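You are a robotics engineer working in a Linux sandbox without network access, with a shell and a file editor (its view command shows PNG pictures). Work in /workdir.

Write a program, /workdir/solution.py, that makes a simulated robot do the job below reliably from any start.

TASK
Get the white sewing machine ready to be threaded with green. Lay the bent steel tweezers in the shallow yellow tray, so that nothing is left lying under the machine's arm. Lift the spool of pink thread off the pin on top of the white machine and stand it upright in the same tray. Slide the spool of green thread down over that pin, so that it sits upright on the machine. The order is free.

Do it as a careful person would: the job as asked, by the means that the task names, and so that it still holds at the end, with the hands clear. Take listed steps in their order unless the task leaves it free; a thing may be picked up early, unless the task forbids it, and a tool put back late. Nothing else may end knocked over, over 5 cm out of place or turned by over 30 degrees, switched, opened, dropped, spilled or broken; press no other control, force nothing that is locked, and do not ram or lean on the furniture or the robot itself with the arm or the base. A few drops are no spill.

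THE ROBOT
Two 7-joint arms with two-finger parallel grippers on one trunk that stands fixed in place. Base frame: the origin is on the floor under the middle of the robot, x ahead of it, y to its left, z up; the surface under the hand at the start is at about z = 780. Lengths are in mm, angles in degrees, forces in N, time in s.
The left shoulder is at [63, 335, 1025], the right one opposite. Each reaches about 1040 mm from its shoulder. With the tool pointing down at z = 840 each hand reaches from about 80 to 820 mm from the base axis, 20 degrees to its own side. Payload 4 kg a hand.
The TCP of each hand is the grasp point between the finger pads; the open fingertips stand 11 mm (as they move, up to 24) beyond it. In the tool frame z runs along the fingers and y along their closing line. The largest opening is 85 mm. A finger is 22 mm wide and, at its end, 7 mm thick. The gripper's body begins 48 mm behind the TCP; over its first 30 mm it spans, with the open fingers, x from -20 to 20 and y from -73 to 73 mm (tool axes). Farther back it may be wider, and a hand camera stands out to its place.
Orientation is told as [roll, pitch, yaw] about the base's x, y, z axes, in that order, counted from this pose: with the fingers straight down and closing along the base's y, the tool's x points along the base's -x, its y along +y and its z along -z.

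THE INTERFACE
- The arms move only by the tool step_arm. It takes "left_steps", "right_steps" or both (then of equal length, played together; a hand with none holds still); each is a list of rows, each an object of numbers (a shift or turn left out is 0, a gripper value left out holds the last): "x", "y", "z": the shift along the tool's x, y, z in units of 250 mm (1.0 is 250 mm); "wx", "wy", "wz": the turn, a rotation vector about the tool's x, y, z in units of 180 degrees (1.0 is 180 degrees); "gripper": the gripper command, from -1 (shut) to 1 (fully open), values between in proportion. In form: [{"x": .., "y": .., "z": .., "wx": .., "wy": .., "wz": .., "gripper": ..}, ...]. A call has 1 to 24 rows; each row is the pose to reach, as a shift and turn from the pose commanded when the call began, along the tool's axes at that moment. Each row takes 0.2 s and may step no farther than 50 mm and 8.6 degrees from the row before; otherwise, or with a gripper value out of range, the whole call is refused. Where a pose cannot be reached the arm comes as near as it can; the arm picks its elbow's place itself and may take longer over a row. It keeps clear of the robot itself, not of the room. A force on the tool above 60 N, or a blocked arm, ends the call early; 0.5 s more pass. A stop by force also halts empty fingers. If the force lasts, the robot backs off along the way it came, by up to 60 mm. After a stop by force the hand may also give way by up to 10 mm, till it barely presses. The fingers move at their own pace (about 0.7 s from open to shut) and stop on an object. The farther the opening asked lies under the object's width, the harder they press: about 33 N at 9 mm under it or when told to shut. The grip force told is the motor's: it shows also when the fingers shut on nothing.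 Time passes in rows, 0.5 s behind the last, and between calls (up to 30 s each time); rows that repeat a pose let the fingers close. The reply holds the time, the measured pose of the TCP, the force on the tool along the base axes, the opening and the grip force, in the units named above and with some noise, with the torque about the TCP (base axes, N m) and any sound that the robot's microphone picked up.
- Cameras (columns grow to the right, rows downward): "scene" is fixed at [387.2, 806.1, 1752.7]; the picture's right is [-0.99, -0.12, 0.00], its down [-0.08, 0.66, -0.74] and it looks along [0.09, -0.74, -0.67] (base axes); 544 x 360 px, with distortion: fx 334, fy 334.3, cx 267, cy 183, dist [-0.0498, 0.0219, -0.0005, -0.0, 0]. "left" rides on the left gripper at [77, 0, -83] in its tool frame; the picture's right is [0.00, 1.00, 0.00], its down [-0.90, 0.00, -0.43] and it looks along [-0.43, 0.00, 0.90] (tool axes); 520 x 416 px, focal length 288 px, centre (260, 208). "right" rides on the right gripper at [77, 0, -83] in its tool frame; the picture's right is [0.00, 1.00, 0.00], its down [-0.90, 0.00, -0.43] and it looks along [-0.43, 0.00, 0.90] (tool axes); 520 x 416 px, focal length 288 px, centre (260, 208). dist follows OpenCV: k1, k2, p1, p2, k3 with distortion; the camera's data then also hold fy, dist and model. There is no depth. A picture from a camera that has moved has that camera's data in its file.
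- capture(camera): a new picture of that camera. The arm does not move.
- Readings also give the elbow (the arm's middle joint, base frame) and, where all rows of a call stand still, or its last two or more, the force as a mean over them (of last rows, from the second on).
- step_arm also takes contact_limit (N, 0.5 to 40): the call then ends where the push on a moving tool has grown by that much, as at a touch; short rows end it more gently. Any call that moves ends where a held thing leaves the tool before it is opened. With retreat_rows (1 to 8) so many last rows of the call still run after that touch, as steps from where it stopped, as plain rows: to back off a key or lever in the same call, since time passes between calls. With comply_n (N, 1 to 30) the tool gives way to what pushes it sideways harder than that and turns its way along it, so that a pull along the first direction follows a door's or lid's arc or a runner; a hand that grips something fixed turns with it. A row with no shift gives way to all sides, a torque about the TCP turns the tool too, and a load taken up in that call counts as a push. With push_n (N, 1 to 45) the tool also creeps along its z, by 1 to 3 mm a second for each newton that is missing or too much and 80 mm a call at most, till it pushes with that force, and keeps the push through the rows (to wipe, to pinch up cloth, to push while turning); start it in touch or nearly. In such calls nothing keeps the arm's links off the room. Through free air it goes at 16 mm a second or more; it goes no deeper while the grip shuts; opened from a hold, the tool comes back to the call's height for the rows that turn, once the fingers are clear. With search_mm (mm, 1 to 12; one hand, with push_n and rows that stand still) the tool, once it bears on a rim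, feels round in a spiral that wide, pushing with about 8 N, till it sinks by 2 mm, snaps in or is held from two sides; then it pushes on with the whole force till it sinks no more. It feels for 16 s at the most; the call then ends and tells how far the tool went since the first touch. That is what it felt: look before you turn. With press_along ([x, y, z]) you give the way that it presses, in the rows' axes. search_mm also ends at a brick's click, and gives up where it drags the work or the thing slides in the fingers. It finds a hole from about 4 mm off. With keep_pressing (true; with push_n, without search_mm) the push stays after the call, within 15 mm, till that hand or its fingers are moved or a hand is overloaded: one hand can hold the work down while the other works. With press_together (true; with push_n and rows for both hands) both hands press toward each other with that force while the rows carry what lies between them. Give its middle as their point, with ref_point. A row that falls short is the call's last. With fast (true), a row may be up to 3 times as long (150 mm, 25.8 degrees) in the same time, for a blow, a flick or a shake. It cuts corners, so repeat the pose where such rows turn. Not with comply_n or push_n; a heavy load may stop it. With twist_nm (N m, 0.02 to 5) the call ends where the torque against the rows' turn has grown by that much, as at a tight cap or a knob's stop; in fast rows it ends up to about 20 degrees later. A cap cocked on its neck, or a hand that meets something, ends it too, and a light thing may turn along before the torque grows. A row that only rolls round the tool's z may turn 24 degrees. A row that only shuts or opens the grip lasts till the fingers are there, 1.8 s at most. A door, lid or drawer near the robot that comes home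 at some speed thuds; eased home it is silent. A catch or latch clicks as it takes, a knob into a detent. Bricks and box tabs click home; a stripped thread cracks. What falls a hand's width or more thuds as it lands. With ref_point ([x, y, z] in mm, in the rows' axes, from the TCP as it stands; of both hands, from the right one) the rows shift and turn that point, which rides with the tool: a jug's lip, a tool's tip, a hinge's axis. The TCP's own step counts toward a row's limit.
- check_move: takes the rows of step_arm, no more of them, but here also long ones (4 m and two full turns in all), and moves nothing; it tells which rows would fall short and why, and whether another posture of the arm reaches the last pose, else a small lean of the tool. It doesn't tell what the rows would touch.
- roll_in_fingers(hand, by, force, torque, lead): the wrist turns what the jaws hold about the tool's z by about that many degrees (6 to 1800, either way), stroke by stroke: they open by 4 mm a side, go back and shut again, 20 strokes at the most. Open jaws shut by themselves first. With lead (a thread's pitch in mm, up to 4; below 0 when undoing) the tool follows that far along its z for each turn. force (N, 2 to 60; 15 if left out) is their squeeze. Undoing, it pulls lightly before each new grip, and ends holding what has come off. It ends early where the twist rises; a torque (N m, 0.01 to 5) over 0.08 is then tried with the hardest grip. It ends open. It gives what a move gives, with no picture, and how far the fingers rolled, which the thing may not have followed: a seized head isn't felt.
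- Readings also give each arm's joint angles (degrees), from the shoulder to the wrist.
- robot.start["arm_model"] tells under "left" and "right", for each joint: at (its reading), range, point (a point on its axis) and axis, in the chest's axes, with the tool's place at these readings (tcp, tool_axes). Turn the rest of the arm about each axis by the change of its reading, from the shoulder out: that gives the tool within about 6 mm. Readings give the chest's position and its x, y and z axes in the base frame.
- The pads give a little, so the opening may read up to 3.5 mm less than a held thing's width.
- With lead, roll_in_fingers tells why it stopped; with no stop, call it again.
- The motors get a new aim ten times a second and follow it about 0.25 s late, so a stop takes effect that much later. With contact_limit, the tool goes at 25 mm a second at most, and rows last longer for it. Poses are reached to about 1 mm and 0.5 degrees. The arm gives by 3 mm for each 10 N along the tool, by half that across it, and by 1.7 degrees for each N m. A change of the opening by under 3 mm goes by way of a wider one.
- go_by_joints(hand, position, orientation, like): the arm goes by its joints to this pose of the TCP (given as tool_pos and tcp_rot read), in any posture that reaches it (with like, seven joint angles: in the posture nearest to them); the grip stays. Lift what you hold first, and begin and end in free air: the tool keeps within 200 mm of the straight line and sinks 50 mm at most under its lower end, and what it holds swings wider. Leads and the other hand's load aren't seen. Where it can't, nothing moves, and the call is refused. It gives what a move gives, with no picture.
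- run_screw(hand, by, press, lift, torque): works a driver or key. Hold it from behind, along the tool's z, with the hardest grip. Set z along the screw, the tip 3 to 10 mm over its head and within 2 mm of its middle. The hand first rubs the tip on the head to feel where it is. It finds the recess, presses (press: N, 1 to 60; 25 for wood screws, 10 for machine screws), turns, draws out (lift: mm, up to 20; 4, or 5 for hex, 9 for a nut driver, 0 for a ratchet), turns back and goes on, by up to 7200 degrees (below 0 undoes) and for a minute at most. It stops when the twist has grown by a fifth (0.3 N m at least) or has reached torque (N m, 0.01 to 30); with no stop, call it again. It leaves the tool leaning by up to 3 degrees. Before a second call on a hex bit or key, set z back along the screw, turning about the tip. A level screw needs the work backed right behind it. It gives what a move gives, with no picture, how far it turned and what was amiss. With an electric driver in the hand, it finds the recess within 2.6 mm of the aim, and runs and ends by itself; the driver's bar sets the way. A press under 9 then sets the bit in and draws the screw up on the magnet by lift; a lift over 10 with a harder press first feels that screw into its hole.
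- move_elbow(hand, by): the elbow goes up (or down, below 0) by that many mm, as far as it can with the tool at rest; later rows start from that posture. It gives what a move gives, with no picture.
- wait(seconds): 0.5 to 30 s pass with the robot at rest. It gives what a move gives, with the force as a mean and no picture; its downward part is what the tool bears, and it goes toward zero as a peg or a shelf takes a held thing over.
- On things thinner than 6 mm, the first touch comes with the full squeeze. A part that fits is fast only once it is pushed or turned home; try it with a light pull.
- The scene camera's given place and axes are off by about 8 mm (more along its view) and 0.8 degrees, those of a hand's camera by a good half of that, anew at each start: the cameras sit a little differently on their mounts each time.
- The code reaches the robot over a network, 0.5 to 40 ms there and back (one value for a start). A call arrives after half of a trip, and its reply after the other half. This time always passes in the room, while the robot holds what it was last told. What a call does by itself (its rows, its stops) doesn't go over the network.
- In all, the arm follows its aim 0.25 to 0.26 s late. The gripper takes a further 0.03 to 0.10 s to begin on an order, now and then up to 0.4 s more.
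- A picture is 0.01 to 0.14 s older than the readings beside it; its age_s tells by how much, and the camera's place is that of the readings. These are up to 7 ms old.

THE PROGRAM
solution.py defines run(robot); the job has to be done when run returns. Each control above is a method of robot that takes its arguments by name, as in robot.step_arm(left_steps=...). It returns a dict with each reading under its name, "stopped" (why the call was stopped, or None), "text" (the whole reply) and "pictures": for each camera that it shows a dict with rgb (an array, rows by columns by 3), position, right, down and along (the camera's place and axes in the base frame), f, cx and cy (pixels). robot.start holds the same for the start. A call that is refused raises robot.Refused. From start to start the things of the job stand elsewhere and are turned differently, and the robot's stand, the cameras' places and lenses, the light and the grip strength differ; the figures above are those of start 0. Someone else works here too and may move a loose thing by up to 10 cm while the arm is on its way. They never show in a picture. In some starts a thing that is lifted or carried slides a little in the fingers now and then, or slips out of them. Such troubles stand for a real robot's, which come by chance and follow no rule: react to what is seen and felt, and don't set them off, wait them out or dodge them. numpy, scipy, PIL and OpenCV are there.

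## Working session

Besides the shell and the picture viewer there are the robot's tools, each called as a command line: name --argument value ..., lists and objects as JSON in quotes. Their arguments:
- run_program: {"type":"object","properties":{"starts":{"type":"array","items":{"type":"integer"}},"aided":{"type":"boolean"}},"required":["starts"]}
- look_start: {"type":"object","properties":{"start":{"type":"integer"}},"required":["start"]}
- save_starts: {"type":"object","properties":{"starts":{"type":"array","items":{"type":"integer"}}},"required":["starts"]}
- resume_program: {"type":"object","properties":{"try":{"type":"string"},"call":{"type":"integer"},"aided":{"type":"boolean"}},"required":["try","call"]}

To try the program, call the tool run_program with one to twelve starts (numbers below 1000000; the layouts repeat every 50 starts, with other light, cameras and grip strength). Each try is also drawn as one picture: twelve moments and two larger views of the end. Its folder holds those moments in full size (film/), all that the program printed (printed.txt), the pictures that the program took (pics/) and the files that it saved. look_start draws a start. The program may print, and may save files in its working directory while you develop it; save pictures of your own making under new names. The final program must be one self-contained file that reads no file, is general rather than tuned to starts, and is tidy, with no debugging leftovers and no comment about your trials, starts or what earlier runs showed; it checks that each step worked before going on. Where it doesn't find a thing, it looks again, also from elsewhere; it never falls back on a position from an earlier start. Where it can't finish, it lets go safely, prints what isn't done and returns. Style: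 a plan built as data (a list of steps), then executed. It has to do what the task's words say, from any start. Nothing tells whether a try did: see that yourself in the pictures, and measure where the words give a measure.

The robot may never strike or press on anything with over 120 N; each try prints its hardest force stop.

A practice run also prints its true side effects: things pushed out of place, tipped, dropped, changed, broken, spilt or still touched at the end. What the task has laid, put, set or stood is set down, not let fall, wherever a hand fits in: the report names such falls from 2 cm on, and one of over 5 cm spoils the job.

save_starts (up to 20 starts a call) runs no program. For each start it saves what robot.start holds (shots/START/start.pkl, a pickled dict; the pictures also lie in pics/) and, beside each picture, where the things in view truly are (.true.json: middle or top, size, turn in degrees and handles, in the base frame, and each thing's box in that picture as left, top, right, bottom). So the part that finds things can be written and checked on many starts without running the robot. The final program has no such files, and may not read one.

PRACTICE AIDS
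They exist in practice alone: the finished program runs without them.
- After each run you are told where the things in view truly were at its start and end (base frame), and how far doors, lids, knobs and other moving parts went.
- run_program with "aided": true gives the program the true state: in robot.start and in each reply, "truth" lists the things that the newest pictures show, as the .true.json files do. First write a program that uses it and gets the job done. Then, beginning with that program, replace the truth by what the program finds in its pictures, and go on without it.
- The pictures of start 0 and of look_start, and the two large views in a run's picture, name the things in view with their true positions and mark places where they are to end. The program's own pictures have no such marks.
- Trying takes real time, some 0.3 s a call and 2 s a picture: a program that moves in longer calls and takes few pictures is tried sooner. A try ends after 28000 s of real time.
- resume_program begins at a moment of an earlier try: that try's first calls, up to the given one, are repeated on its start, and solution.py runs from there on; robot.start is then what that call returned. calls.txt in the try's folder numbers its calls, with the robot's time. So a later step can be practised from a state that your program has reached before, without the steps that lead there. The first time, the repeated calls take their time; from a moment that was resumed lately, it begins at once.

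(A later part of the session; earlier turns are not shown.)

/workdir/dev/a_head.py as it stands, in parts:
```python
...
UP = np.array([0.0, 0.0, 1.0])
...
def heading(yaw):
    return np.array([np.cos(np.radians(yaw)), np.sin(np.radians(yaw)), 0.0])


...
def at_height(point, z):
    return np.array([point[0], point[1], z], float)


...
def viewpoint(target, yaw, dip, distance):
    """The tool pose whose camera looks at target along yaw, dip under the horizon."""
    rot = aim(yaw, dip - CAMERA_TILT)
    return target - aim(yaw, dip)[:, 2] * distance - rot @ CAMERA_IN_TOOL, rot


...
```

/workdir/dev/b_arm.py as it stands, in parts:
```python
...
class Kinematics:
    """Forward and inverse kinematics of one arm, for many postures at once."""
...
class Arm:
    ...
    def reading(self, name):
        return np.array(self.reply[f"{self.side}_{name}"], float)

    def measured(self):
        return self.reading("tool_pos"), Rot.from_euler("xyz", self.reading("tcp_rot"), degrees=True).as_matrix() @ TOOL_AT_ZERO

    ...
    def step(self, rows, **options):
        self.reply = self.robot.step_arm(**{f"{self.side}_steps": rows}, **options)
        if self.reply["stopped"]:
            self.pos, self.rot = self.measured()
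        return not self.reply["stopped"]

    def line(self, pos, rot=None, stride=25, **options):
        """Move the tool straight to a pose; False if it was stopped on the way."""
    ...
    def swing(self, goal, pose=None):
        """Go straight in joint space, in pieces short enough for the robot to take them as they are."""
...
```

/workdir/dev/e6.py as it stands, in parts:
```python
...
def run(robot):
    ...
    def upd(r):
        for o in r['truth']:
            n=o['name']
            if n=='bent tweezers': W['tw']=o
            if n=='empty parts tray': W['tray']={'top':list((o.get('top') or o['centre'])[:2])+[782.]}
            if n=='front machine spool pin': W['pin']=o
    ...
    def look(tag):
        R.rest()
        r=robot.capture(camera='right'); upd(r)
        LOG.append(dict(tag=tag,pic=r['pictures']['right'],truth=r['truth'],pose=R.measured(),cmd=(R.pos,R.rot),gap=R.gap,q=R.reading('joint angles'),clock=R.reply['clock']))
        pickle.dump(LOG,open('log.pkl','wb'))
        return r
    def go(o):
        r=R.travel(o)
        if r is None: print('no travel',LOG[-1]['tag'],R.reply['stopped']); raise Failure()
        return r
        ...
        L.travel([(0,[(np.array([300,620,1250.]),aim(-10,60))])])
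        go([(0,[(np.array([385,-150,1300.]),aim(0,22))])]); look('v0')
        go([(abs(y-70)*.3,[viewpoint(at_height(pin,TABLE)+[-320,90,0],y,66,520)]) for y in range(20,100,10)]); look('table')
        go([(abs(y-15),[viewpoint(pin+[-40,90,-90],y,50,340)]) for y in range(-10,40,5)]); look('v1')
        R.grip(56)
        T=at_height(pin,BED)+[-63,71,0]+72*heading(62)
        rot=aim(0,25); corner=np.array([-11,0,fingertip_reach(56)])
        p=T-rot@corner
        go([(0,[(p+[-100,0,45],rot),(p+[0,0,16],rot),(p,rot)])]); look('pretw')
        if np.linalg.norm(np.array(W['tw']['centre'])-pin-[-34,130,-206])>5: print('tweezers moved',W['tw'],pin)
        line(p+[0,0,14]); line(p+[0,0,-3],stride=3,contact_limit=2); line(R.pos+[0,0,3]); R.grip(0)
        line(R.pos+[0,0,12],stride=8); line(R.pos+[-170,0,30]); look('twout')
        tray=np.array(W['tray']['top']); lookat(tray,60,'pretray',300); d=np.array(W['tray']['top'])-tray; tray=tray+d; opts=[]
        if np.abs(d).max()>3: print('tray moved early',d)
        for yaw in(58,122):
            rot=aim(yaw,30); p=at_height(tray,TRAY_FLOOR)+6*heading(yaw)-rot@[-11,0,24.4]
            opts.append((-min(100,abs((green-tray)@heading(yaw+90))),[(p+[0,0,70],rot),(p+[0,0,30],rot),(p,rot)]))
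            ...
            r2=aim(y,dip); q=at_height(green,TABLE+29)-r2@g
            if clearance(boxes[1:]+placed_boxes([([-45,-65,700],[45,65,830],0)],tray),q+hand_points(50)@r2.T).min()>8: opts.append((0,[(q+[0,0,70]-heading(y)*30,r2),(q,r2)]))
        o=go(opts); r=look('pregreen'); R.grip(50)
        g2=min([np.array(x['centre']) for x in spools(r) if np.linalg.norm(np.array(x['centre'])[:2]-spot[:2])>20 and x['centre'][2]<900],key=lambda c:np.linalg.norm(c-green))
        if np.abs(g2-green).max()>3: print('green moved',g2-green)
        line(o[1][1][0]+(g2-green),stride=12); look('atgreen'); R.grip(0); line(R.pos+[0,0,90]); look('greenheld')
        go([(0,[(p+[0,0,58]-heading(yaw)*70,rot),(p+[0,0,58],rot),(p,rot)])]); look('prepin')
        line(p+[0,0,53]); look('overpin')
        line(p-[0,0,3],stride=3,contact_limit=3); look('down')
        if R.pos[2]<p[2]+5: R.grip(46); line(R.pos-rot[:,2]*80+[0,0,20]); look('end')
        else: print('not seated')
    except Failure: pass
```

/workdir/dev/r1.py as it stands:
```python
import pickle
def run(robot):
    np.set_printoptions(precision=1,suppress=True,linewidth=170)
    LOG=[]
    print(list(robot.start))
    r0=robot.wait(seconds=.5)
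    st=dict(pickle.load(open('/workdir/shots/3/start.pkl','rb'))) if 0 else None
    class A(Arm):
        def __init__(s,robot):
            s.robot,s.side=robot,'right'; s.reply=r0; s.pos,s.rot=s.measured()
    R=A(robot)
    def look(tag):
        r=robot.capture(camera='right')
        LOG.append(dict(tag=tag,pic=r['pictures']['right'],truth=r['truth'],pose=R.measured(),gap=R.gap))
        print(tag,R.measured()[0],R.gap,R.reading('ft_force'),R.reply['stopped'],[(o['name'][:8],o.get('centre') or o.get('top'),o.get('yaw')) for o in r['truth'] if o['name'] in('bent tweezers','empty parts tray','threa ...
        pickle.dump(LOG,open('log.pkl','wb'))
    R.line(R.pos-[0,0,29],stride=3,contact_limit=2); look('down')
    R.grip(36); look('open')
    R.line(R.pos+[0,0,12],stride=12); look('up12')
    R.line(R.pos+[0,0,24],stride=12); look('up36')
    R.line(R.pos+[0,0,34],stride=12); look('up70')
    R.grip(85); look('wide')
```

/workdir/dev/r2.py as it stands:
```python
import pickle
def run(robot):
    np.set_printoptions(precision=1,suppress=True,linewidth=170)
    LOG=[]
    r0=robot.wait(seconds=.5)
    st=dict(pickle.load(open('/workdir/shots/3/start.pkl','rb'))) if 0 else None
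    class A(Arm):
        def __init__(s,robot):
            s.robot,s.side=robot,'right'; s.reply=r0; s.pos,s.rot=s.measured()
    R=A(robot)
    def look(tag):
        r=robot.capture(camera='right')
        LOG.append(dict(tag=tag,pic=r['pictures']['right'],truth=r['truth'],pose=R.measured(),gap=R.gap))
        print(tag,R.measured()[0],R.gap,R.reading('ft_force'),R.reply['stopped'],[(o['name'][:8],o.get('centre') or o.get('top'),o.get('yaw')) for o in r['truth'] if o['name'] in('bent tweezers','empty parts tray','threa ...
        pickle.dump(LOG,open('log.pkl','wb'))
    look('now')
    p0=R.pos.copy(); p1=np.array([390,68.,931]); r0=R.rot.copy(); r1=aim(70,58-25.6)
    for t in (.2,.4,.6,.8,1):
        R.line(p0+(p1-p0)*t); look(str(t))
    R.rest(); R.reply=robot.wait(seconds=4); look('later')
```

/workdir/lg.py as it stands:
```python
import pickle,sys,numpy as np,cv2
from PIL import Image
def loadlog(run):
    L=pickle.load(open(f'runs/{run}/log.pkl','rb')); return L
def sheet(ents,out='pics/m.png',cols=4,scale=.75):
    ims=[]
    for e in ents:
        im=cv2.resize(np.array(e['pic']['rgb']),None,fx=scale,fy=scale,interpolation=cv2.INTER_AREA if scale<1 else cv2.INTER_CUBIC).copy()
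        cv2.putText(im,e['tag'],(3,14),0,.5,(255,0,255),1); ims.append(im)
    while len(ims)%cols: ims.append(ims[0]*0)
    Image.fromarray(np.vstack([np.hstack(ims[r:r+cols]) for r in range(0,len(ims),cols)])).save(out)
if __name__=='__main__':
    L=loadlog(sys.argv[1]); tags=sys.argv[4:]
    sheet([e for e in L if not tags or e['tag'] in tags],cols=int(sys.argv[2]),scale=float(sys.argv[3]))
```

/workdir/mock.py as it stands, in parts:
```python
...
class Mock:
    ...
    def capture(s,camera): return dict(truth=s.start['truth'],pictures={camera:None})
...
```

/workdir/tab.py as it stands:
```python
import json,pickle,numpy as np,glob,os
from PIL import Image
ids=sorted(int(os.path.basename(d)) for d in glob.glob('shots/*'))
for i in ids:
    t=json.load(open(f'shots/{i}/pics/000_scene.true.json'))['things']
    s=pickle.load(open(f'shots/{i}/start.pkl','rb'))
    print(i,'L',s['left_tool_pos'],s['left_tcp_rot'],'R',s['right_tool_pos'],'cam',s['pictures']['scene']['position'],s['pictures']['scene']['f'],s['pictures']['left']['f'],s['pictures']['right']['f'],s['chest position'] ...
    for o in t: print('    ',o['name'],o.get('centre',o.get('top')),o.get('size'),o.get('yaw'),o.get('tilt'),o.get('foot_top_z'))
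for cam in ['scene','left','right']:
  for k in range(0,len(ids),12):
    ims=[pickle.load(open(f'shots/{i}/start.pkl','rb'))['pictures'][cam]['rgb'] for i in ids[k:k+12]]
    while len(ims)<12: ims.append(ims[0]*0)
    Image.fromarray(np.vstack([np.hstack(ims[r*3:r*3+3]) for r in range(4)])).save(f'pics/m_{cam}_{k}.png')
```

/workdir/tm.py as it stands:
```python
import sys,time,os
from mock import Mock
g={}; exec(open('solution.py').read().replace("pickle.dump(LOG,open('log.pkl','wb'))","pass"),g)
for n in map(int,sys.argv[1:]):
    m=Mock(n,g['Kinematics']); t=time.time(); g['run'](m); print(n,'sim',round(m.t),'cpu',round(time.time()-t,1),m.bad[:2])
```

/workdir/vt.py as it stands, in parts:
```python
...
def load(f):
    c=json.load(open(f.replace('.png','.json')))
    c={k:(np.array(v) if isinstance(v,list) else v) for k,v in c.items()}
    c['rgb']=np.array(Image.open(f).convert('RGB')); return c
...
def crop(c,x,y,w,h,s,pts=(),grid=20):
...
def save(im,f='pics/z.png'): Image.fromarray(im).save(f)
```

resume_program --try "012_start3" --call 72 --aided true

```text
start 3: the program ran to its end; ended at 128 s after 15 calls; force stops 0; side effects: none; picture: runs/015_start3/film.png
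truly, at the start (base frame, mm): bent tweezers middle [718.0, -76.0, 865.0], turned 62.0 degrees; empty parts tray top [420.0, 180.0, 782.0], turned -90.0 degrees; thread spool middle [752.0, -205.0, 1093.0], turned 96.0 degrees; thread spool middle [457.0, -79.0, 801.0], turned 158.0 degrees; front machine spool pin top [752.0, -205.0, 1071.0], turned -90.0 degrees; front machine stitch dial middle [646.0, -208.0, 1010.0], turned to 0.0 degrees (shut 0.0, open 180.0); front machine bobbin winder middle [706.0, -178.0, 1076.0], slid to 0.0 (shut 0.0, open 10.0); front machine tension dial middle [708.0, -62.0, 1073.0], turned to 80.0 degrees (shut 0.0, open 200.0); front machine stitch length dial middle [646.0, -208.0, 944.0], turned to 40.0 degrees (shut 0.0, open 120.0)
truly, at the end (base frame, mm): bent tweezers middle [421.0, 177.0, 787.0], turned 58.0 degrees; empty parts tray top [421.0, 182.0, 782.0], turned -90.0 degrees; thread spool middle [406.0, 212.0, 804.0], turned 155.0 degrees; front machine spool pin top [752.0, -205.0, 1071.0], turned -90.0 degrees; tweezers leg middle [410.0, 167.0, 787.0], turned to -0.0 degrees (shut 0.0, open 3.0); empty parts tray middle [421.0, 182.0, 789.0], turned -90.0 degrees; thread from the spool middle [377.0, 210.0, 789.0]; calico swatch middle [574.0, 267.0, 780.0]; front machine presser foot middle [743.0, -1.0, 895.0], slid to -0.0 (shut 0.0, open 9.0); front machine tension dial middle [708.0, -62.0, 1073.0], turned to 80.0 degrees (shut 0.0, open 200.0); front machine stitch length dial middle [646.0, -208.0, 944.0], turned to 40.0 degrees (shut 0.0, open 120.0); sewing machine middle [707.0, -102.0, 949.0], turned -90.0 degrees; front machine reverse lever middle [645.0, -208.0, 890.0], slid to -0.0 (shut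 0.0, open 13.0); lint brush middle [680.0, 271.0, 784.0], turned -78.0 degrees; front machine stitch dial middle [646.0, -208.0, 1010.0], turned to 0.0 degrees (shut 0.0, open 180.0); denim swatch middle [573.0, 406.0, 781.0]
truly, parts that move: front machine stitch dial turns from 0 (shut) to 180 (open) degrees: 0 at the start, 0 to 0 on the way, 0 at the end; front machine bobbin winder slides from 0 (shut) to 10 (open) mm: 0 at the start, 0 to 0 on the way, 0 at the end; front machine tension dial turns from 0 (shut) to 200 (open) degrees: 80 at the start, 80 to 80 on the way, 80 at the end; front machine stitch length dial turns from 0 (shut) to 120 (open) degrees: 40 at the start, 40 to 40 on the way, 40 at the end; tweezers leg turns from 0 (shut) to 3 (open) degrees: -0 at the start, -0 to -0 on the way, -0 at the end; front machine presser foot slides from 0 (shut) to 9 (open) mm: -0 at the start, -0 to -0 on the way, -0 at the end; front machine reverse lever slides from 0 (shut) to 13 (open) mm: -0 at the start, -0 to -0 on the way, -0 at the end
now [404.9 208.6 882.6] 85.4 [ 0.9 -0.4  0.2] None [('bent twe', [421.0, 177.0, 787.0], 58.0), ('empty pa', [421.0, 182.0, 782.0], -90.0), ('thread s', [406.0, 212.0, 804.0], 155.0), ('thread f', [377.0, 210.0, 789.0], None), ('empty pa', [421.0, 182.0, 789.0], -90.0)]
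0.2 [401.9 179.3 892.2] 85.4 [ 0.5  0.1 -0.5] None [('bent twe', [421.0, 177.0, 787.0], 58.0), ('empty pa', [421.0, 182.0, 782.0], -90.0), ('thread s', [406.0, 212.0, 804.0], 155.0), ('empty pa', [421.0, 182.0, 789.0], -90.0), ('thread f', [377.0, 210.0, 789.0], None)]
0.4 [399.1 152.  903.4] 85.4 [ 0.6 -0.1 -0.2] None [('bent twe', [421.0, 177.0, 787.0], 58.0), ('empty pa', [421.0, 182.0, 782.0], -90.0), ('thread s', [406.0, 212.0, 804.0], 155.0), ('empty pa', [421.0, 182.0, 789.0], -90.0), ('thread f', [377.0, 210.0, 789.0], None)]
0.6 [395.3 124.4 912.8] 85.4 [0.3 0.8 0.1] None [('bent twe', [421.0, 177.0, 787.0], 58.0), ('empty pa', [421.0, 182.0, 782.0], -90.0), ('thread s', [406.0, 212.0, 804.0], 155.0), ('empty pa', [421.0, 182.0, 789.0], -90.0), ('thread f', [377.0, 210.0, 789.0], None)]
0.8 [393.6  96.5 922.7] 85.4 [ 0.7  0.4 -0.4] None [('bent twe', [421.0, 177.0, 787.0], 58.0), ('empty pa', [421.0, 182.0, 782.0], -90.0), ('thread s', [406.0, 212.0, 804.0], 155.0), ('empty pa', [421.0, 182.0, 789.0], -90.0), ('thread f', [377.0, 210.0, 789.0], None)]
1 [389.9  68.7 931.7] 85.4 [-0.2 -0.9 -0.2] None [('bent twe', [421.0, 177.0, 787.0], 58.0), ('empty pa', [421.0, 182.0, 782.0], -90.0), ('thread s', [406.0, 212.0, 804.0], 155.0), ('empty pa', [421.0, 182.0, 789.0], -90.0), ('thread f', [377.0, 210.0, 789.0], None)]
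later [390.1  69.  931.5] 85.4 [-0.4  0.3  0.2] None [('bent twe', [421.0, 177.0, 787.0], 58.0), ('empty pa', [421.0, 182.0, 782.0], -90.0), ('thread s', [406.0, 212.0, 804.0], 155.0), ('empty pa', [421.0, 182.0, 789.0], -90.0), ('thread f', [377.0, 210.0, 789.0], None)]
```

```bash
cd /workdir && ls runs/015_start3/film runs/014_start3/film; python3 - <<'E'
s=open('dev/r1.py').read()
i=s.index("    R.line(R.pos-[0,0,29]")
s=s[:i].replace("    print(list(robot.start))\n","")
open('dev/r2.py','w').write(s+"""    R.kinematics=Kinematics(robot.start,'right')
    print(R.reading('joint angles'))
    q=np.array([ -4. ,  33.4 ,-52.5, 123.8 , 29.8 , -3.7 , 10.2])
    print(R.swing(q,viewpoint(np.array([420,180,782.])-heading(75)*25,75,70,280)), R.reply['text'])
    look('x')
""")
E
cat dev/a_head.py dev/b_arm.py dev/r2.py > solution.py; python3 - <<'E'
import numpy as np
g={}; exec(open('/workdir/dev/a_head.py').read(),g)
print(g['viewpoint'](np.array([420,180,782.])-g['heading'](75)*25,75,70,280))
E
```

```text
runs/014_start3/film:
00_109s.png
01_109s.png
02_116s.png
03_116s.png
04_116s.png
05_116s.png
06_117s.png
07_117s.png
08_117s.png
09_117s.png
10_117s.png
11_117s.png

runs/015_start3/film:
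00_109s.png
01_109s.png
02_116s.png
03_116s.png
04_116s.png
05_116s.png
06_123s.png
07_123s.png
08_123s.png
09_123s.png
10_128s.png
11_128s.png
(array([390.14820346,  68.59157863, 932.02748023]), array([[ 1.81086198e-01,  9.65925826e-01,  1.84919137e-01],
       [ 6.75822890e-01, -2.58819045e-01,  6.90127613e-01],
       [ 7.14472680e-01, -1.38777878e-17, -6.99663341e-01]]))
```

resume_program --try "012_start3" --call 72 --aided true

```text
start 3: the program ran to its end; ended at 119 s after 3 calls; force stops 0; side effects: none; picture: runs/016_start3/film.png
truly, at the start (base frame, mm): bent tweezers middle [718.0, -76.0, 865.0], turned 62.0 degrees; empty parts tray top [420.0, 180.0, 782.0], turned -90.0 degrees; thread spool middle [752.0, -205.0, 1093.0], turned 96.0 degrees; thread spool middle [457.0, -79.0, 801.0], turned 158.0 degrees; front machine spool pin top [752.0, -205.0, 1071.0], turned -90.0 degrees; front machine stitch dial middle [646.0, -208.0, 1010.0], turned to 0.0 degrees (shut 0.0, open 180.0); front machine bobbin winder middle [706.0, -178.0, 1076.0], slid to 0.0 (shut 0.0, open 10.0); front machine tension dial middle [708.0, -62.0, 1073.0], turned to 80.0 degrees (shut 0.0, open 200.0); front machine stitch length dial middle [646.0, -208.0, 944.0], turned to 40.0 degrees (shut 0.0, open 120.0)
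truly, at the end (base frame, mm): bent tweezers middle [421.0, 177.0, 787.0], turned 58.0 degrees; empty parts tray top [421.0, 182.0, 782.0], turned -90.0 degrees; thread spool middle [406.0, 212.0, 804.0], turned 155.0 degrees; front machine spool pin top [752.0, -205.0, 1071.0], turned -90.0 degrees; tweezers leg middle [410.0, 167.0, 787.0], turned to -0.0 degrees (shut 0.0, open 3.0); empty parts tray middle [421.0, 182.0, 789.0], turned -90.0 degrees; thread from the spool middle [377.0, 210.0, 789.0]; calico swatch middle [574.0, 267.0, 780.0]; front machine presser foot middle [743.0, -1.0, 895.0], slid to -0.0 (shut 0.0, open 9.0); front machine tension dial middle [708.0, -62.0, 1073.0], turned to 80.0 degrees (shut 0.0, open 200.0); front machine stitch length dial middle [646.0, -208.0, 944.0], turned to 40.0 degrees (shut 0.0, open 120.0); sewing machine middle [707.0, -102.0, 949.0], turned -90.0 degrees; front machine reverse lever middle [645.0, -208.0, 890.0], slid to -0.0 (shut 0.0, open 13.0); lint brush middle [680.0, 271.0, 784.0], turned -78.0 degrees; front machine stitch dial middle [646.0, -208.0, 1010.0], turned to 0.0 degrees (shut 0.0, open 180.0); denim swatch middle [573.0, 406.0, 781.0]
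truly, parts that move: front machine stitch dial turns from 0 (shut) to 180 (open) degrees: 0 at the start, 0 to 0 on the way, 0 at the end; front machine bobbin winder slides from 0 (shut) to 10 (open) mm: 0 at the start, 0 to 0 on the way, 0 at the end; front machine tension dial turns from 0 (shut) to 200 (open) degrees: 80 at the start, 80 to 80 on the way, 80 at the end; front machine stitch length dial turns from 0 (shut) to 120 (open) degrees: 40 at the start, 40 to 40 on the way, 40 at the end; tweezers leg turns from 0 (shut) to 3 (open) degrees: -0 at the start, -0 to -0 on the way, -0 at the end; front machine presser foot slides from 0 (shut) to 9 (open) mm: -0 at the start, -0 to -0 on the way, -0 at the end; front machine reverse lever slides from 0 (shut) to 13 (open) mm: -0 at the start, -0 to -0 on the way, -0 at the end
[ 33.4  44.9 -21.2 118.7  16.5 -37.9  10.5]
True clock: 119.4
left_tool_pos: [300.1, 619.8, 1250.2]
left_tcp_rot: [-0.1, 29.9, 169.9]
left_ft_force: [0.3, -0.7, 0.2]
left_wrist_torque: [0.03, 0.03, 0.01]
left_finger_gap: 84.8
left_gripper_force: 0.0
left_joint angles: [-38.1, 2.6, 39.6, 74.4, -32.1, 100.3, 80.9]
left_elbow: [74.6, 347.9, 1445.1]
right_tool_pos: [390.4, 68.1, 931.8]
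right_tcp_rot: [-0.3, 45.7, -105.2]
right_ft_force: [0.3, 0.9, -0.3]
right_wrist_torque: [0.02, 0.01, -0.01]
right_finger_gap: 85.4
right_gripper_force: 0.0
right_joint angles: [-4.3, 33.6, -52.7, 123.7, 32.4, -3.7, 7.6]
right_elbow: [284.5, -354.7, 1380.6]
chest position: [-0.1, -0.1, 1024.9]
chest axes: [[1.0, 0.0, 0.0], [0.0, 1.0, 0.0], [0.0, 0.0, 1.0]]
x [390.4  68.1 931.8] 85.4 [ 0.3  0.9 -0.3] None [('bent twe', [421.0, 177.0, 787.0], 58.0), ('empty pa', [421.0, 182.0, 782.0], -90.0), ('thread s', [406.0, 212.0, 804.0], 155.0), ('empty pa', [421.0, 182.0, 789.0], -90.0)]
```

```bash
cd /workdir && python3 - <<'E'
s=open('dev/r1.py').read()
i=s.index("    R.line(R.pos-[0,0,29]")
s=s[:i].replace("    print(list(robot.start))\n","")
open('dev/r2.py','w').write(s+"""    print(robot.start['text'][:200],[(o['name'][:8],o.get('centre') or o.get('top'),o.get('yaw')) for o in robot.start['truth'] if o['name'] in('bent tweezers','empty parts tray','thread spool')])
    look('x')
""")
E
cat dev/a_head.py dev/b_arm.py dev/r2.py > solution.py
```

```text
(no output)
```

resume_program --try "012_start3" --call 73 --aided true

```text
start 3: the program ran to its end; ended at 120 s after 2 calls; force stops 0; side effects: none; picture: runs/017_start3/film.png
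truly, at the start (base frame, mm): bent tweezers middle [718.0, -76.0, 865.0], turned 62.0 degrees; empty parts tray top [420.0, 180.0, 782.0], turned -90.0 degrees; thread spool middle [752.0, -205.0, 1093.0], turned 96.0 degrees; thread spool middle [457.0, -79.0, 801.0], turned 158.0 degrees; front machine spool pin top [752.0, -205.0, 1071.0], turned -90.0 degrees; front machine stitch dial middle [646.0, -208.0, 1010.0], turned to 0.0 degrees (shut 0.0, open 180.0); front machine bobbin winder middle [706.0, -178.0, 1076.0], slid to 0.0 (shut 0.0, open 10.0); front machine tension dial middle [708.0, -62.0, 1073.0], turned to 80.0 degrees (shut 0.0, open 200.0); front machine stitch length dial middle [646.0, -208.0, 944.0], turned to 40.0 degrees (shut 0.0, open 120.0)
truly, at the end (base frame, mm): bent tweezers middle [421.0, 177.0, 787.0], turned 58.0 degrees; empty parts tray top [421.0, 182.0, 782.0], turned -90.0 degrees; thread spool middle [406.0, 212.0, 804.0], turned 155.0 degrees; front machine spool pin top [752.0, -205.0, 1071.0], turned -90.0 degrees; tweezers leg middle [410.0, 167.0, 787.0], turned to -0.0 degrees (shut 0.0, open 3.0); empty parts tray middle [421.0, 182.0, 789.0], turned -90.0 degrees; thread from the spool middle [377.0, 210.0, 789.0]; calico swatch middle [574.0, 267.0, 780.0]; front machine presser foot middle [743.0, -1.0, 895.0], slid to -0.0 (shut 0.0, open 9.0); front machine tension dial middle [708.0, -62.0, 1073.0], turned to 80.0 degrees (shut 0.0, open 200.0); front machine stitch length dial middle [646.0, -208.0, 944.0], turned to 40.0 degrees (shut 0.0, open 120.0); sewing machine middle [707.0, -102.0, 949.0], turned -90.0 degrees; front machine reverse lever middle [645.0, -208.0, 890.0], slid to -0.0 (shut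 0.0, open 13.0); lint brush middle [680.0, 271.0, 784.0], turned -78.0 degrees; front machine stitch dial middle [646.0, -208.0, 1010.0], turned to 0.0 degrees (shut 0.0, open 180.0); denim swatch middle [573.0, 406.0, 781.0]
truly, parts that move: front machine stitch dial turns from 0 (shut) to 180 (open) degrees: 0 at the start, 0 to 0 on the way, 0 at the end; front machine bobbin winder slides from 0 (shut) to 10 (open) mm: 0 at the start, 0 to 0 on the way, 0 at the end; front machine tension dial turns from 0 (shut) to 200 (open) degrees: 80 at the start, 80 to 80 on the way, 80 at the end; front machine stitch length dial turns from 0 (shut) to 120 (open) degrees: 40 at the start, 40 to 40 on the way, 40 at the end; tweezers leg turns from 0 (shut) to 3 (open) degrees: -0 at the start, -0 to -0 on the way, -0 at the end; front machine presser foot slides from 0 (shut) to 9 (open) mm: -0 at the start, -0 to -0 on the way, -0 at the end; front machine reverse lever slides from 0 (shut) to 13 (open) mm: -0 at the start, -0 to -0 on the way, -0 at the end
clock: 119.2
left_tool_pos: [300.1, 619.8, 1250.2]
left_tcp_rot: [-0.1, 29.9, 169.9]
left_ft_force: [-0.3, 0.3, -0.3]
left_wrist_torque: [0.02, -0.02, -0.02]
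left_finger_gap: 84.8
left_gripper_force:  [('bent twe', [421.0, 177.0, 787.0], 58.0), ('empty pa', [421.0, 182.0, 782.0], -90.0), ('thread s', [406.0, 212.0, 804.0], 155.0), ('thread s', [457.0, -79.0, 801.0], 158.0), ('empty pa', [421.0, 182.0, 789.0], -90.0)]
x [390.1  68.9 932.2] 85.4 [0.6 0.8 0.2] None [('bent twe', [421.0, 177.0, 787.0], 58.0), ('empty pa', [421.0, 182.0, 782.0], -90.0), ('thread s', [406.0, 212.0, 804.0], 155.0), ('empty pa', [421.0, 182.0, 789.0], -90.0)]
```

```bash
cd /workdir && python3 - <<'E'
from PIL import Image
import numpy as np
fs=['runs/012_start3/film/07_101s.png','runs/012_start3/film/08_114s.png','runs/012_start3/film/09_128s.png']
ims=[Image.open(f).convert('RGB') for f in fs]; print(ims[0].size)
w,h=ims[0].size
c=[np.array(i.crop((int(w*.3),int(h*.6),int(w*.62),int(h*.98))).resize((600,480),Image.BICUBIC)) for i in ims]
Image.fromarray(np.hstack(c)).save('pics/m.png')
E
cat runs/017_start3/calls.txt | tail -12
```

```text
(640, 400)
64 107.4 s go_by_joints
65 108.1 s step_arm
66 109.1 s step_arm
67 110.1 s wait
68 109.3 s capture
69 112.1 s step_arm
70 113.0 s step_arm
71 114.8 s step_arm
72 115.9 s step_arm
73 119.2 s go_by_joints
74 120.2 s wait
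75 120.2 s capture
```

View /workdir/pics/m.png

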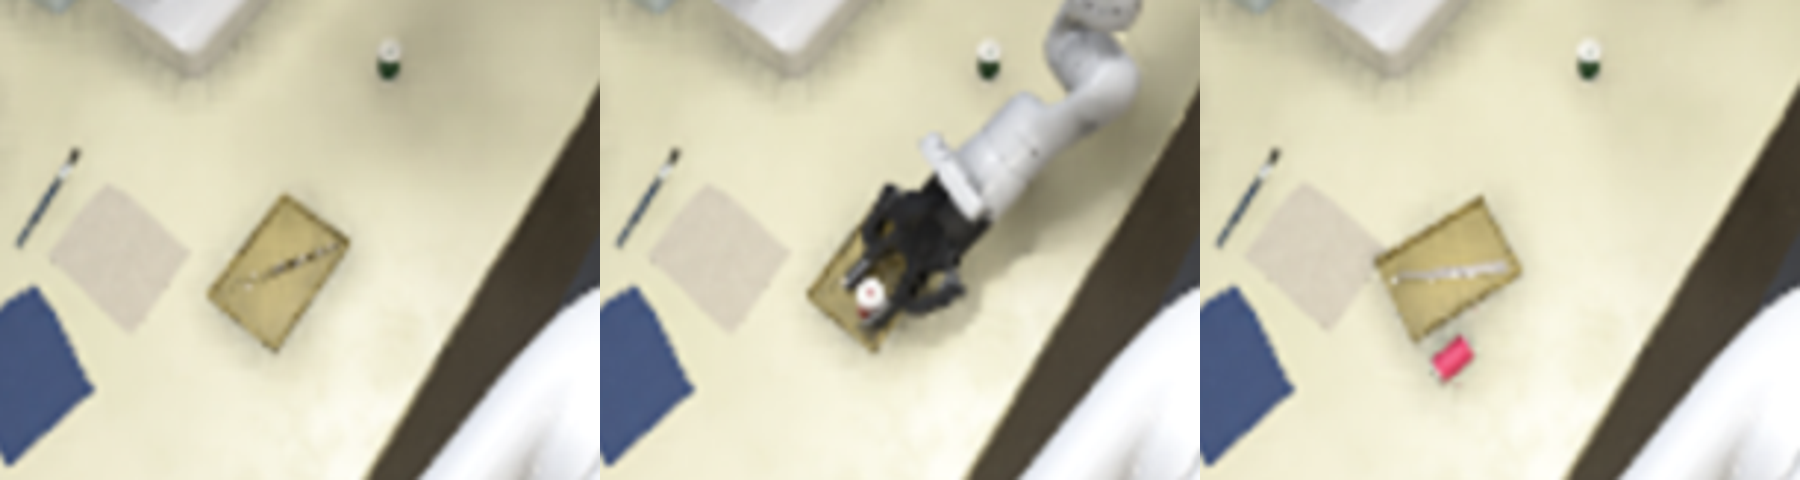

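```bash
cd /workdir
python3 - <<'E'
s=open('dev/r1.py').read()
i=s.index("    R.line(R.pos-[0,0,29]")
s=s[:i].replace("    print(list(robot.start))\n","").replace("[1]>100","[2]>1000 and (o.get('centre') or o.get('top'))[0]<800").replace(",R.reply['stopped'],",",R.reply['clock'],str(R.reply['stopped'])[:200],")
open('dev/r2.py','w').write(s+"""    p0=R.pos.copy(); rot=R.rot.copy()
    for off in ([0,0],[2,0],[0,-2],[-2.5,2.5],[0,4],[-4,0]):
        R.line(p0+[*off,0],rot); R.line(p0+[*off,-14],stride=2,contact_limit=2); print(off,R.pos,R.reply['clock'])
        R.step([{}]*2,push_n=6,search_mm=6,press_along=(R.rot.T@-UP).tolist()); R.pos,R.rot=R.measured()
        print(R.reply['text'].split('clock')[0], R.reply['text'].split('chest axes')[1][55:]); look(str(off))
        R.line(at_height(R.pos,p0[2]+2),stride=8)
""")
E
cat dev/a_head.py dev/b_arm.py dev/r2.py > solution.py
```

```text
(no output)
```

resume_program --try "012_start3" --call 98 --aided true

```text
start 3: the program ran to its end; ended at 244 s after 31 calls; force stops 0; side effects: spool green is still touched; picture: runs/018_start3/film.png
truly, at the start (base frame, mm): bent tweezers middle [718.0, -76.0, 865.0], turned 62.0 degrees; empty parts tray top [420.0, 180.0, 782.0], turned -90.0 degrees; thread spool middle [752.0, -205.0, 1093.0], turned 96.0 degrees; thread spool middle [457.0, -79.0, 801.0], turned 158.0 degrees; front machine spool pin top [752.0, -205.0, 1071.0], turned -90.0 degrees; front machine stitch dial middle [646.0, -208.0, 1010.0], turned to 0.0 degrees (shut 0.0, open 180.0); front machine bobbin winder middle [706.0, -178.0, 1076.0], slid to 0.0 (shut 0.0, open 10.0); front machine tension dial middle [708.0, -62.0, 1073.0], turned to 80.0 degrees (shut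 0.0, open 200.0); front machine stitch length dial middle [646.0, -208.0, 944.0], turned to 40.0 degrees (shut 0.0, open 120.0)
truly, at the end (base frame, mm): bent tweezers middle [421.0, 177.0, 787.0], turned 58.0 degrees; empty parts tray top [421.0, 182.0, 782.0], turned -90.0 degrees; thread spool middle [406.0, 212.0, 804.0], turned 155.0 degrees; thread spool middle [753.0, -205.0, 1149.0], turned 81.0 degrees; front machine spool pin top [752.0, -205.0, 1071.0], turned -90.0 degrees; front machine tension dial middle [708.0, -62.0, 1073.0], turned to 80.0 degrees (shut 0.0, open 200.0); front machine stitch dial middle [646.0, -208.0, 1010.0], turned to 0.0 degrees (shut 0.0, open 180.0); rear machine bobbin winder middle [910.0, -141.0, 1073.0], slid to 0.0 (shut 0.0, open 10.0); rear machine stitch dial middle [873.0, -199.0, 1008.0], turned to 0.0 degrees (shut 0.0, open 180.0); thread spool middle [958.0, -163.0, 1093.0], turned 65.0 degrees; front machine stitch length dial middle [646.0, -208.0, 944.0], turned to 40.0 degrees (shut 0.0, open 120.0); rear machine tension dial middle [900.0, -25.0, 1073.0], turned to 80.0 degrees (shut 0.0, open 200.0); sewing machine middle [707.0, -102.0, 949.0], turned -90.0 degrees; rear machine stitch length dial middle [871.0, -175.0, 930.0], turned to 40.0 degrees (shut 0.0, open 120.0); rear machine handwheel middle [967.0, -262.0, 998.0], turned to 0.0 degrees (shut 0.0, open 360.0); rear machine take-up lever middle [884.0, 16.0, 1045.0], slid to 0.0 (shut 0.0, open 46.0)
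truly, parts that move: front machine stitch dial turns from 0 (shut) to 180 (open) degrees: 0 at the start, 0 to 0 on the way, 0 at the end; front machine bobbin winder slides from 0 (shut) to 10 (open) mm: 0 at the start, 0 to 0 on the way, 0 at the end; front machine tension dial turns from 0 (shut) to 200 (open) degrees: 80 at the start, 80 to 80 on the way, 80 at the end; front machine stitch length dial turns from 0 (shut) to 120 (open) degrees: 40 at the start, 40 to 40 on the way, 40 at the end; tweezers leg turns from 0 (shut) to 3 (open) degrees: -0 at the start, -0 to -0 on the way, -0 at the end; front machine presser foot slides from 0 (shut) to 9 (open) mm: -0 at the start, -0 to -0 on the way, -0 at the end; front machine reverse lever slides from 0 (shut) to 13 (open) mm: -0 at the start, -0 to -0 on the way, -0 at the end; rear machine stitch dial turns from 0 (shut) to 180 (open) degrees: 0 at the start, 0 to 0 on the way, 0 at the end
[0, 0] [ 746.1 -205.2 1150. ] 157.5
 topped in row 2 (right hand): it sank and bears again, or is held from two sides; the commanded pose is now the measured one
[0, 0] [ 746.5 -205.3 1103.4] 27.5 [0.3 0.8 1.6] 163.2 stopped in row 2 (right hand): it sank and bears again, or is held from two sides; the commanded pose is now the measured one [('thread s', [751.0, -204.0, 1093.0], 80.0)]
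[2, 0] [ 749.  -205.7 1149.9] 167.8
 topped in row 2 (right hand): it sank and bears again, or is held from two sides; the commanded pose is now the measured one
[2, 0] [ 746.5 -206.2 1103.6] 27.5 [0.6 0.  0.7] 173.8 stopped in row 2 (right hand): it sank and bears again, or is held from two sides; the commanded pose is now the measured one [('thread s', [751.0, -205.0, 1093.0], 80.0)]
[0, -2] [ 746.4 -207.5 1143.3] 178.7
 1.0]]
[0, -2] [ 747.2 -207.5 1103.6] 27.5 [3.7 8.1 5.7] 198.4 None [('thread s', [752.0, -206.0, 1093.0], 81.0)]
[-2.5, 2.5] [ 743.7 -209.9 1150.1] 202.4
 topped in row 2 (right hand): it sank and bears again, or is held from two sides; the commanded pose is now the measured one
[-2.5, 2.5] [ 746.9 -206.7 1103.6] 27.5 [-0.4 -0.1  0.4] 211.9 stopped in row 2 (right hand): it sank and bears again, or is held from two sides; the commanded pose is now the measured one [('thread s', [752.0, -206.0, 1093.0], 80.0)]
[0, 4] [ 746.6 -200.9 1149.9] 216.5
 topped in row 2 (right hand): it sank and bears again, or is held from two sides; the commanded pose is now the measured one
[0, 4] [ 746.4 -205.9 1103.9] 27.5 [ 0.1 -0.4  1. ] 227.9 stopped in row 2 (right hand): it sank and bears again, or is held from two sides; the commanded pose is now the measured one [('thread s', [751.0, -205.0, 1093.0], 80.0)]
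[-4, 0] [ 742.6 -205.9 1150. ] 232.6
 topped in row 2 (right hand): it sank and bears again, or is held from two sides; the commanded pose is now the measured one
[-4, 0] [ 747.  -206.5 1103.9] 27.5 [0.2 0.9 1.6] 242.4 stopped in row 2 (right hand): it sank and bears again, or is held from two sides; the commanded pose is now the measured one [('thread s', [752.0, -205.0, 1093.0], 81.0)]
```

```bash
cd /workdir
python3 - <<'E'
s=open('dev/e6.py').read()
s=s.replace("""        line(p-[0,0,3],stride=3,contact_limit=3); look('down')
""","""        line(p-[0,0,3],stride=3,contact_limit=3)
        if R.pos[2]>p[2]+5:
            print('search from',R.pos[2]-p[2]); R.step([{}]*2,push_n=6,search_mm=6,press_along=(R.rot.T@-UP).tolist()); R.pos,R.rot=R.measured()
        look('down')
""")
s=s.replace("go([(0,[(p+[-100,0,45],rot),(p+[0,0,16],rot),(p,rot)])])","go([(100+b,[(p+[b,0,45 if b<-70 else 25],rot),(p+[0,0,16],rot),(p,rot)]) for b in(-100,-80,-60)])")
s=s.replace("""        r=robot.capture(camera='right'); upd(r)
""","""        r=robot.capture(camera='right'); old=dict(W); upd(r)
        if np.abs(np.subtract(old['tray']['top'],W['tray']['top'])).max()>1.5: print(tag,'TRAY',old['tray'],W['tray'])
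""")
open('dev/e6.py','w').write(s)
E
cat dev/a_head.py dev/b_arm.py dev/e6.py > solution.py; OMP_NUM_THREADS=1 python3 tm.py 26; python3 tab.py 2>/dev/null | head -40
```

```text
26 sim 119 cpu 14.5 [array([ 538., -220.,  911.]), array([ 514., -220.,  915.])]
0 L [333.6, 173.9, 1269.5] [0.0, 0.0, 0.0] R [359.7, -110.7, 1269.5] cam [ 387.2  806.1 1752.7] 334.0 287.5 287.5 [0.2, 0.1, 1024.8]
     bent tweezers [818.0, 25.0, 865.0] [128.0, 4.0, 9.0] 62.0 2 [859.0, 870.0]
     empty parts tray [520.0, 280.0, 782.0] [122.0, 82.0] -90.0 None None
     thread spool [852.0, -105.0, 1093.0] [28.0, 28.0, 43.0] 96.0 0 [1071.0, 1114.0]
     thread spool [352.0, 61.0, 801.0] [28.0, 28.0, 43.0] 13.0 0 [780.0, 823.0]
     front machine spool pin [852.0, -105.0, 1071.0] [30.0, 30.0] -90.0 None None
1 L [324.9, 190.1, 1269.3] [0.0, 0.0, 0.0] R [361.4, -103.8, 1269.1] cam [ 207.1  965.3 1974.6] 435.4 287.5 287.5 [-0.0, -0.1, 1024.7]
     bent tweezers [768.0, -26.0, 865.0] [128.0, 4.0, 9.0] 62.0 2 [859.0, 870.0]
     empty parts tray [470.0, 230.0, 782.0] [122.0, 82.0] -90.0 None None
     thread spool [802.0, -155.0, 1093.0] [28.0, 28.0, 43.0] 96.0 0 [1071.0, 1114.0]
     thread spool [386.0, 22.0, 801.0] [28.0, 28.0, 43.0] -5.0 0 [780.0, 823.0]
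     front machine spool pin [802.0, -155.0, 1071.0] [30.0, 30.0] -90.0 None None
     front machine stitch dial [696.0, -158.0, 1010.0] None None None None
     front machine bobbin winder [756.0, -128.0, 1076.0] None None None None
2 L [318.1, 201.0, 1269.3] [0.0, 0.0, 0.0] R [373.9, -335.3, 1129.1] cam [  17.7  832.  1919.7] 412.0 287.5 287.5 [-0.0, 0.1, 1024.8]
     bent tweezers [818.0, -25.0, 865.0] [128.0, 4.0, 9.0] 62.0 2 [859.0, 870.0]
     empty parts tray [520.0, 230.0, 782.0] [122.0, 82.0] -90.0 None None
     thread spool [852.0, -155.0, 1093.0] [28.0, 28.0, 43.0] 96.0 0 [1071.0, 1114.0]
     thread spool [379.0, 119.0, 801.0] [28.0, 28.0, 43.0] 91.0 0 [780.0, 823.0]
     front machine spool pin [852.0, -155.0, 1071.0] [30.0, 30.0] -90.0 None None
     front machine stitch dial [746.0, -158.0, 1010.0] None None None None
     sewing pedal [671.0, -380.0, 810.0] None None None None
3 L [343.2, 154.0, 1269.4] [0.0, 0.0, 0.0] R [357.9, -115.9, 1269.4] cam [ 118.6  459.2 1810.2] 302.1 287.5 287.5 [-0.1, -0.1, 1024.9]
     bent tweezers [718.0, -76.0, 865.0] [128.0, 4.0, 9.0] 62.0 2 [859.0, 870.0]
     empty parts tray [420.0, 180.0, 782.0] [122.0, 82.0] -90.0 None None
     thread spool [752.0, -205.0, 1093.0] [28.0, 28.0, 43.0] 96.0 0 [1071.0, 1114.0]
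     thread spool [457.0, -79.0, 801.0] [28.0, 28.0, 43.0] 158.0 0 [780.0, 823.0]
     front machine spool pin [752.0, -205.0, 1071.0] [30.0, 30.0] -90.0 None None
     front machine stitch dial [646.0, -208.0, 1010.0] None None None None
     front machine bobbin winder [706.0, -178.0, 1076.0] None None None None
     front machine tension dial [708.0, -62.0, 1073.0] None None None None
     front machine stitch length dial [646.0, -208.0, 944.0] None None None None
4 L [313.7, 207.7, 1269.4] [0.0, 0.0, 0.0] R [373.5, -335.4, 1129.4] cam [ 242.5 -497.6 1820.8] 458.2 287.5 287.5 [-0.0, -0.1, 1024.9]
     bent tweezers [718.0, 25.0, 865.0] [128.0, 4.0, 9.0] 62.0 2 [859.0, 870.0]
     empty parts tray [420.0, 280.0, 782.0] [122.0, 82.0] -90.0 None None
     thread spool [752.0, -105.0, 1093.0] [28.0, 28.0, 43.0] 96.0 0 [1071.0, 1114.0]
     thread spool [416.0, 146.0, 801.0] [28.0, 28.0, 43.0] -130.0 0 [780.0, 823.0]
     front machine spool pin [752.0, -105.0, 1071.0] [30.0, 30.0] -90.0 None None
     front machine stitch dial [646.0, -108.0, 1010.0] None None None None
     sewing pedal [571.0, -330.0, 810.0] None None None None
```

```bash
cd /workdir && cat > lay.py <<'E'
import json,numpy as np
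for n in range(30):
    T=json.load(open(f'shots/{n}/pics/000_scene.true.json'))['things']
    g=lambda name:[o for o in T if o['name']==name]
    pin=g('front machine spool pin'); pin=np.array(pin[0]['top']) if pin else None
    gr=[o['centre'] for o in g('thread spool') if o['centre'][2]<830 and o['centre'][0]<pin[0]-100]
    print(n,pin[:2],gr[0][:2] if gr else None,(np.array(gr[0])-pin)[:2] if gr else None,end=' | ' if n%2==0 else '\n')
E
python3 lay.py
```

```text
0 [ 852. -105.] [352.0, 61.0] [-500.  166.] | 1 [ 802. -155.] [386.0, 22.0] [-416.  177.]
2 [ 852. -155.] [379.0, 119.0] [-473.  274.] | 3 [ 752. -205.] [457.0, -79.0] [-295.  126.]
4 [ 752. -105.] [416.0, 146.0] [-336.  251.] | 5 [ 802. -155.] [541.0, -174.0] [-261.  -19.]
6 [ 702. -255.] [274.0, -88.0] [-428.  167.] | 7 [ 702. -155.] [285.0, 185.0] [-417.  340.]
8 [ 752. -205.] [380.0, -213.0] [-372.   -8.] | 9 [ 702. -155.] [203.0, 87.0] [-499.  242.]
10 [ 752. -305.] [317.0, -152.0] [-435.  153.] | 11 [ 902. -155.] [588.0, -179.0] [-314.  -24.]
12 [ 852. -155.] [520.0, -137.0] [-332.   18.] | 13 [1002. -155.] [655.0, -27.0] [-347.  128.]
14 [ 852. -205.] [581.0, -1.0] [-271.  204.] | 15 [ 852. -205.] [488.0, -109.0] [-364.   96.]
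16 [ 802. -255.] [489.0, -282.0] [-313.  -27.] | 17 [ 852. -205.] [393.0, 193.0] [-459.  398.]
18 [ 852. -205.] [404.0, 151.0] [-448.  356.] | 19 [ 802. -155.] [397.0, -105.0] [-405.   50.]
20 [ 852. -205.] [423.0, -218.0] [-429.  -13.] | 21 [ 752. -205.] [326.0, -211.0] [-426.   -6.]
22 [ 702. -255.] [236.0, 136.0] [-466.  391.] | 23 [ 802. -255.] [322.0, -43.0] [-480.  212.]
24 [ 852. -205.] [508.0, -114.0] [-344.   91.] | 25 [ 752. -205.] [371.0, -136.0] [-381.   69.]
26 [ 702. -355.] [220.0, -121.0] [-482.  234.] | 27 [ 752. -205.] [265.0, 141.0] [-487.  346.]
28 [ 852. -205.] [433.0, -218.0] [-419.  -13.] | 29 [ 702. -255.] [259.0, -213.0] [-443.   42.]
```

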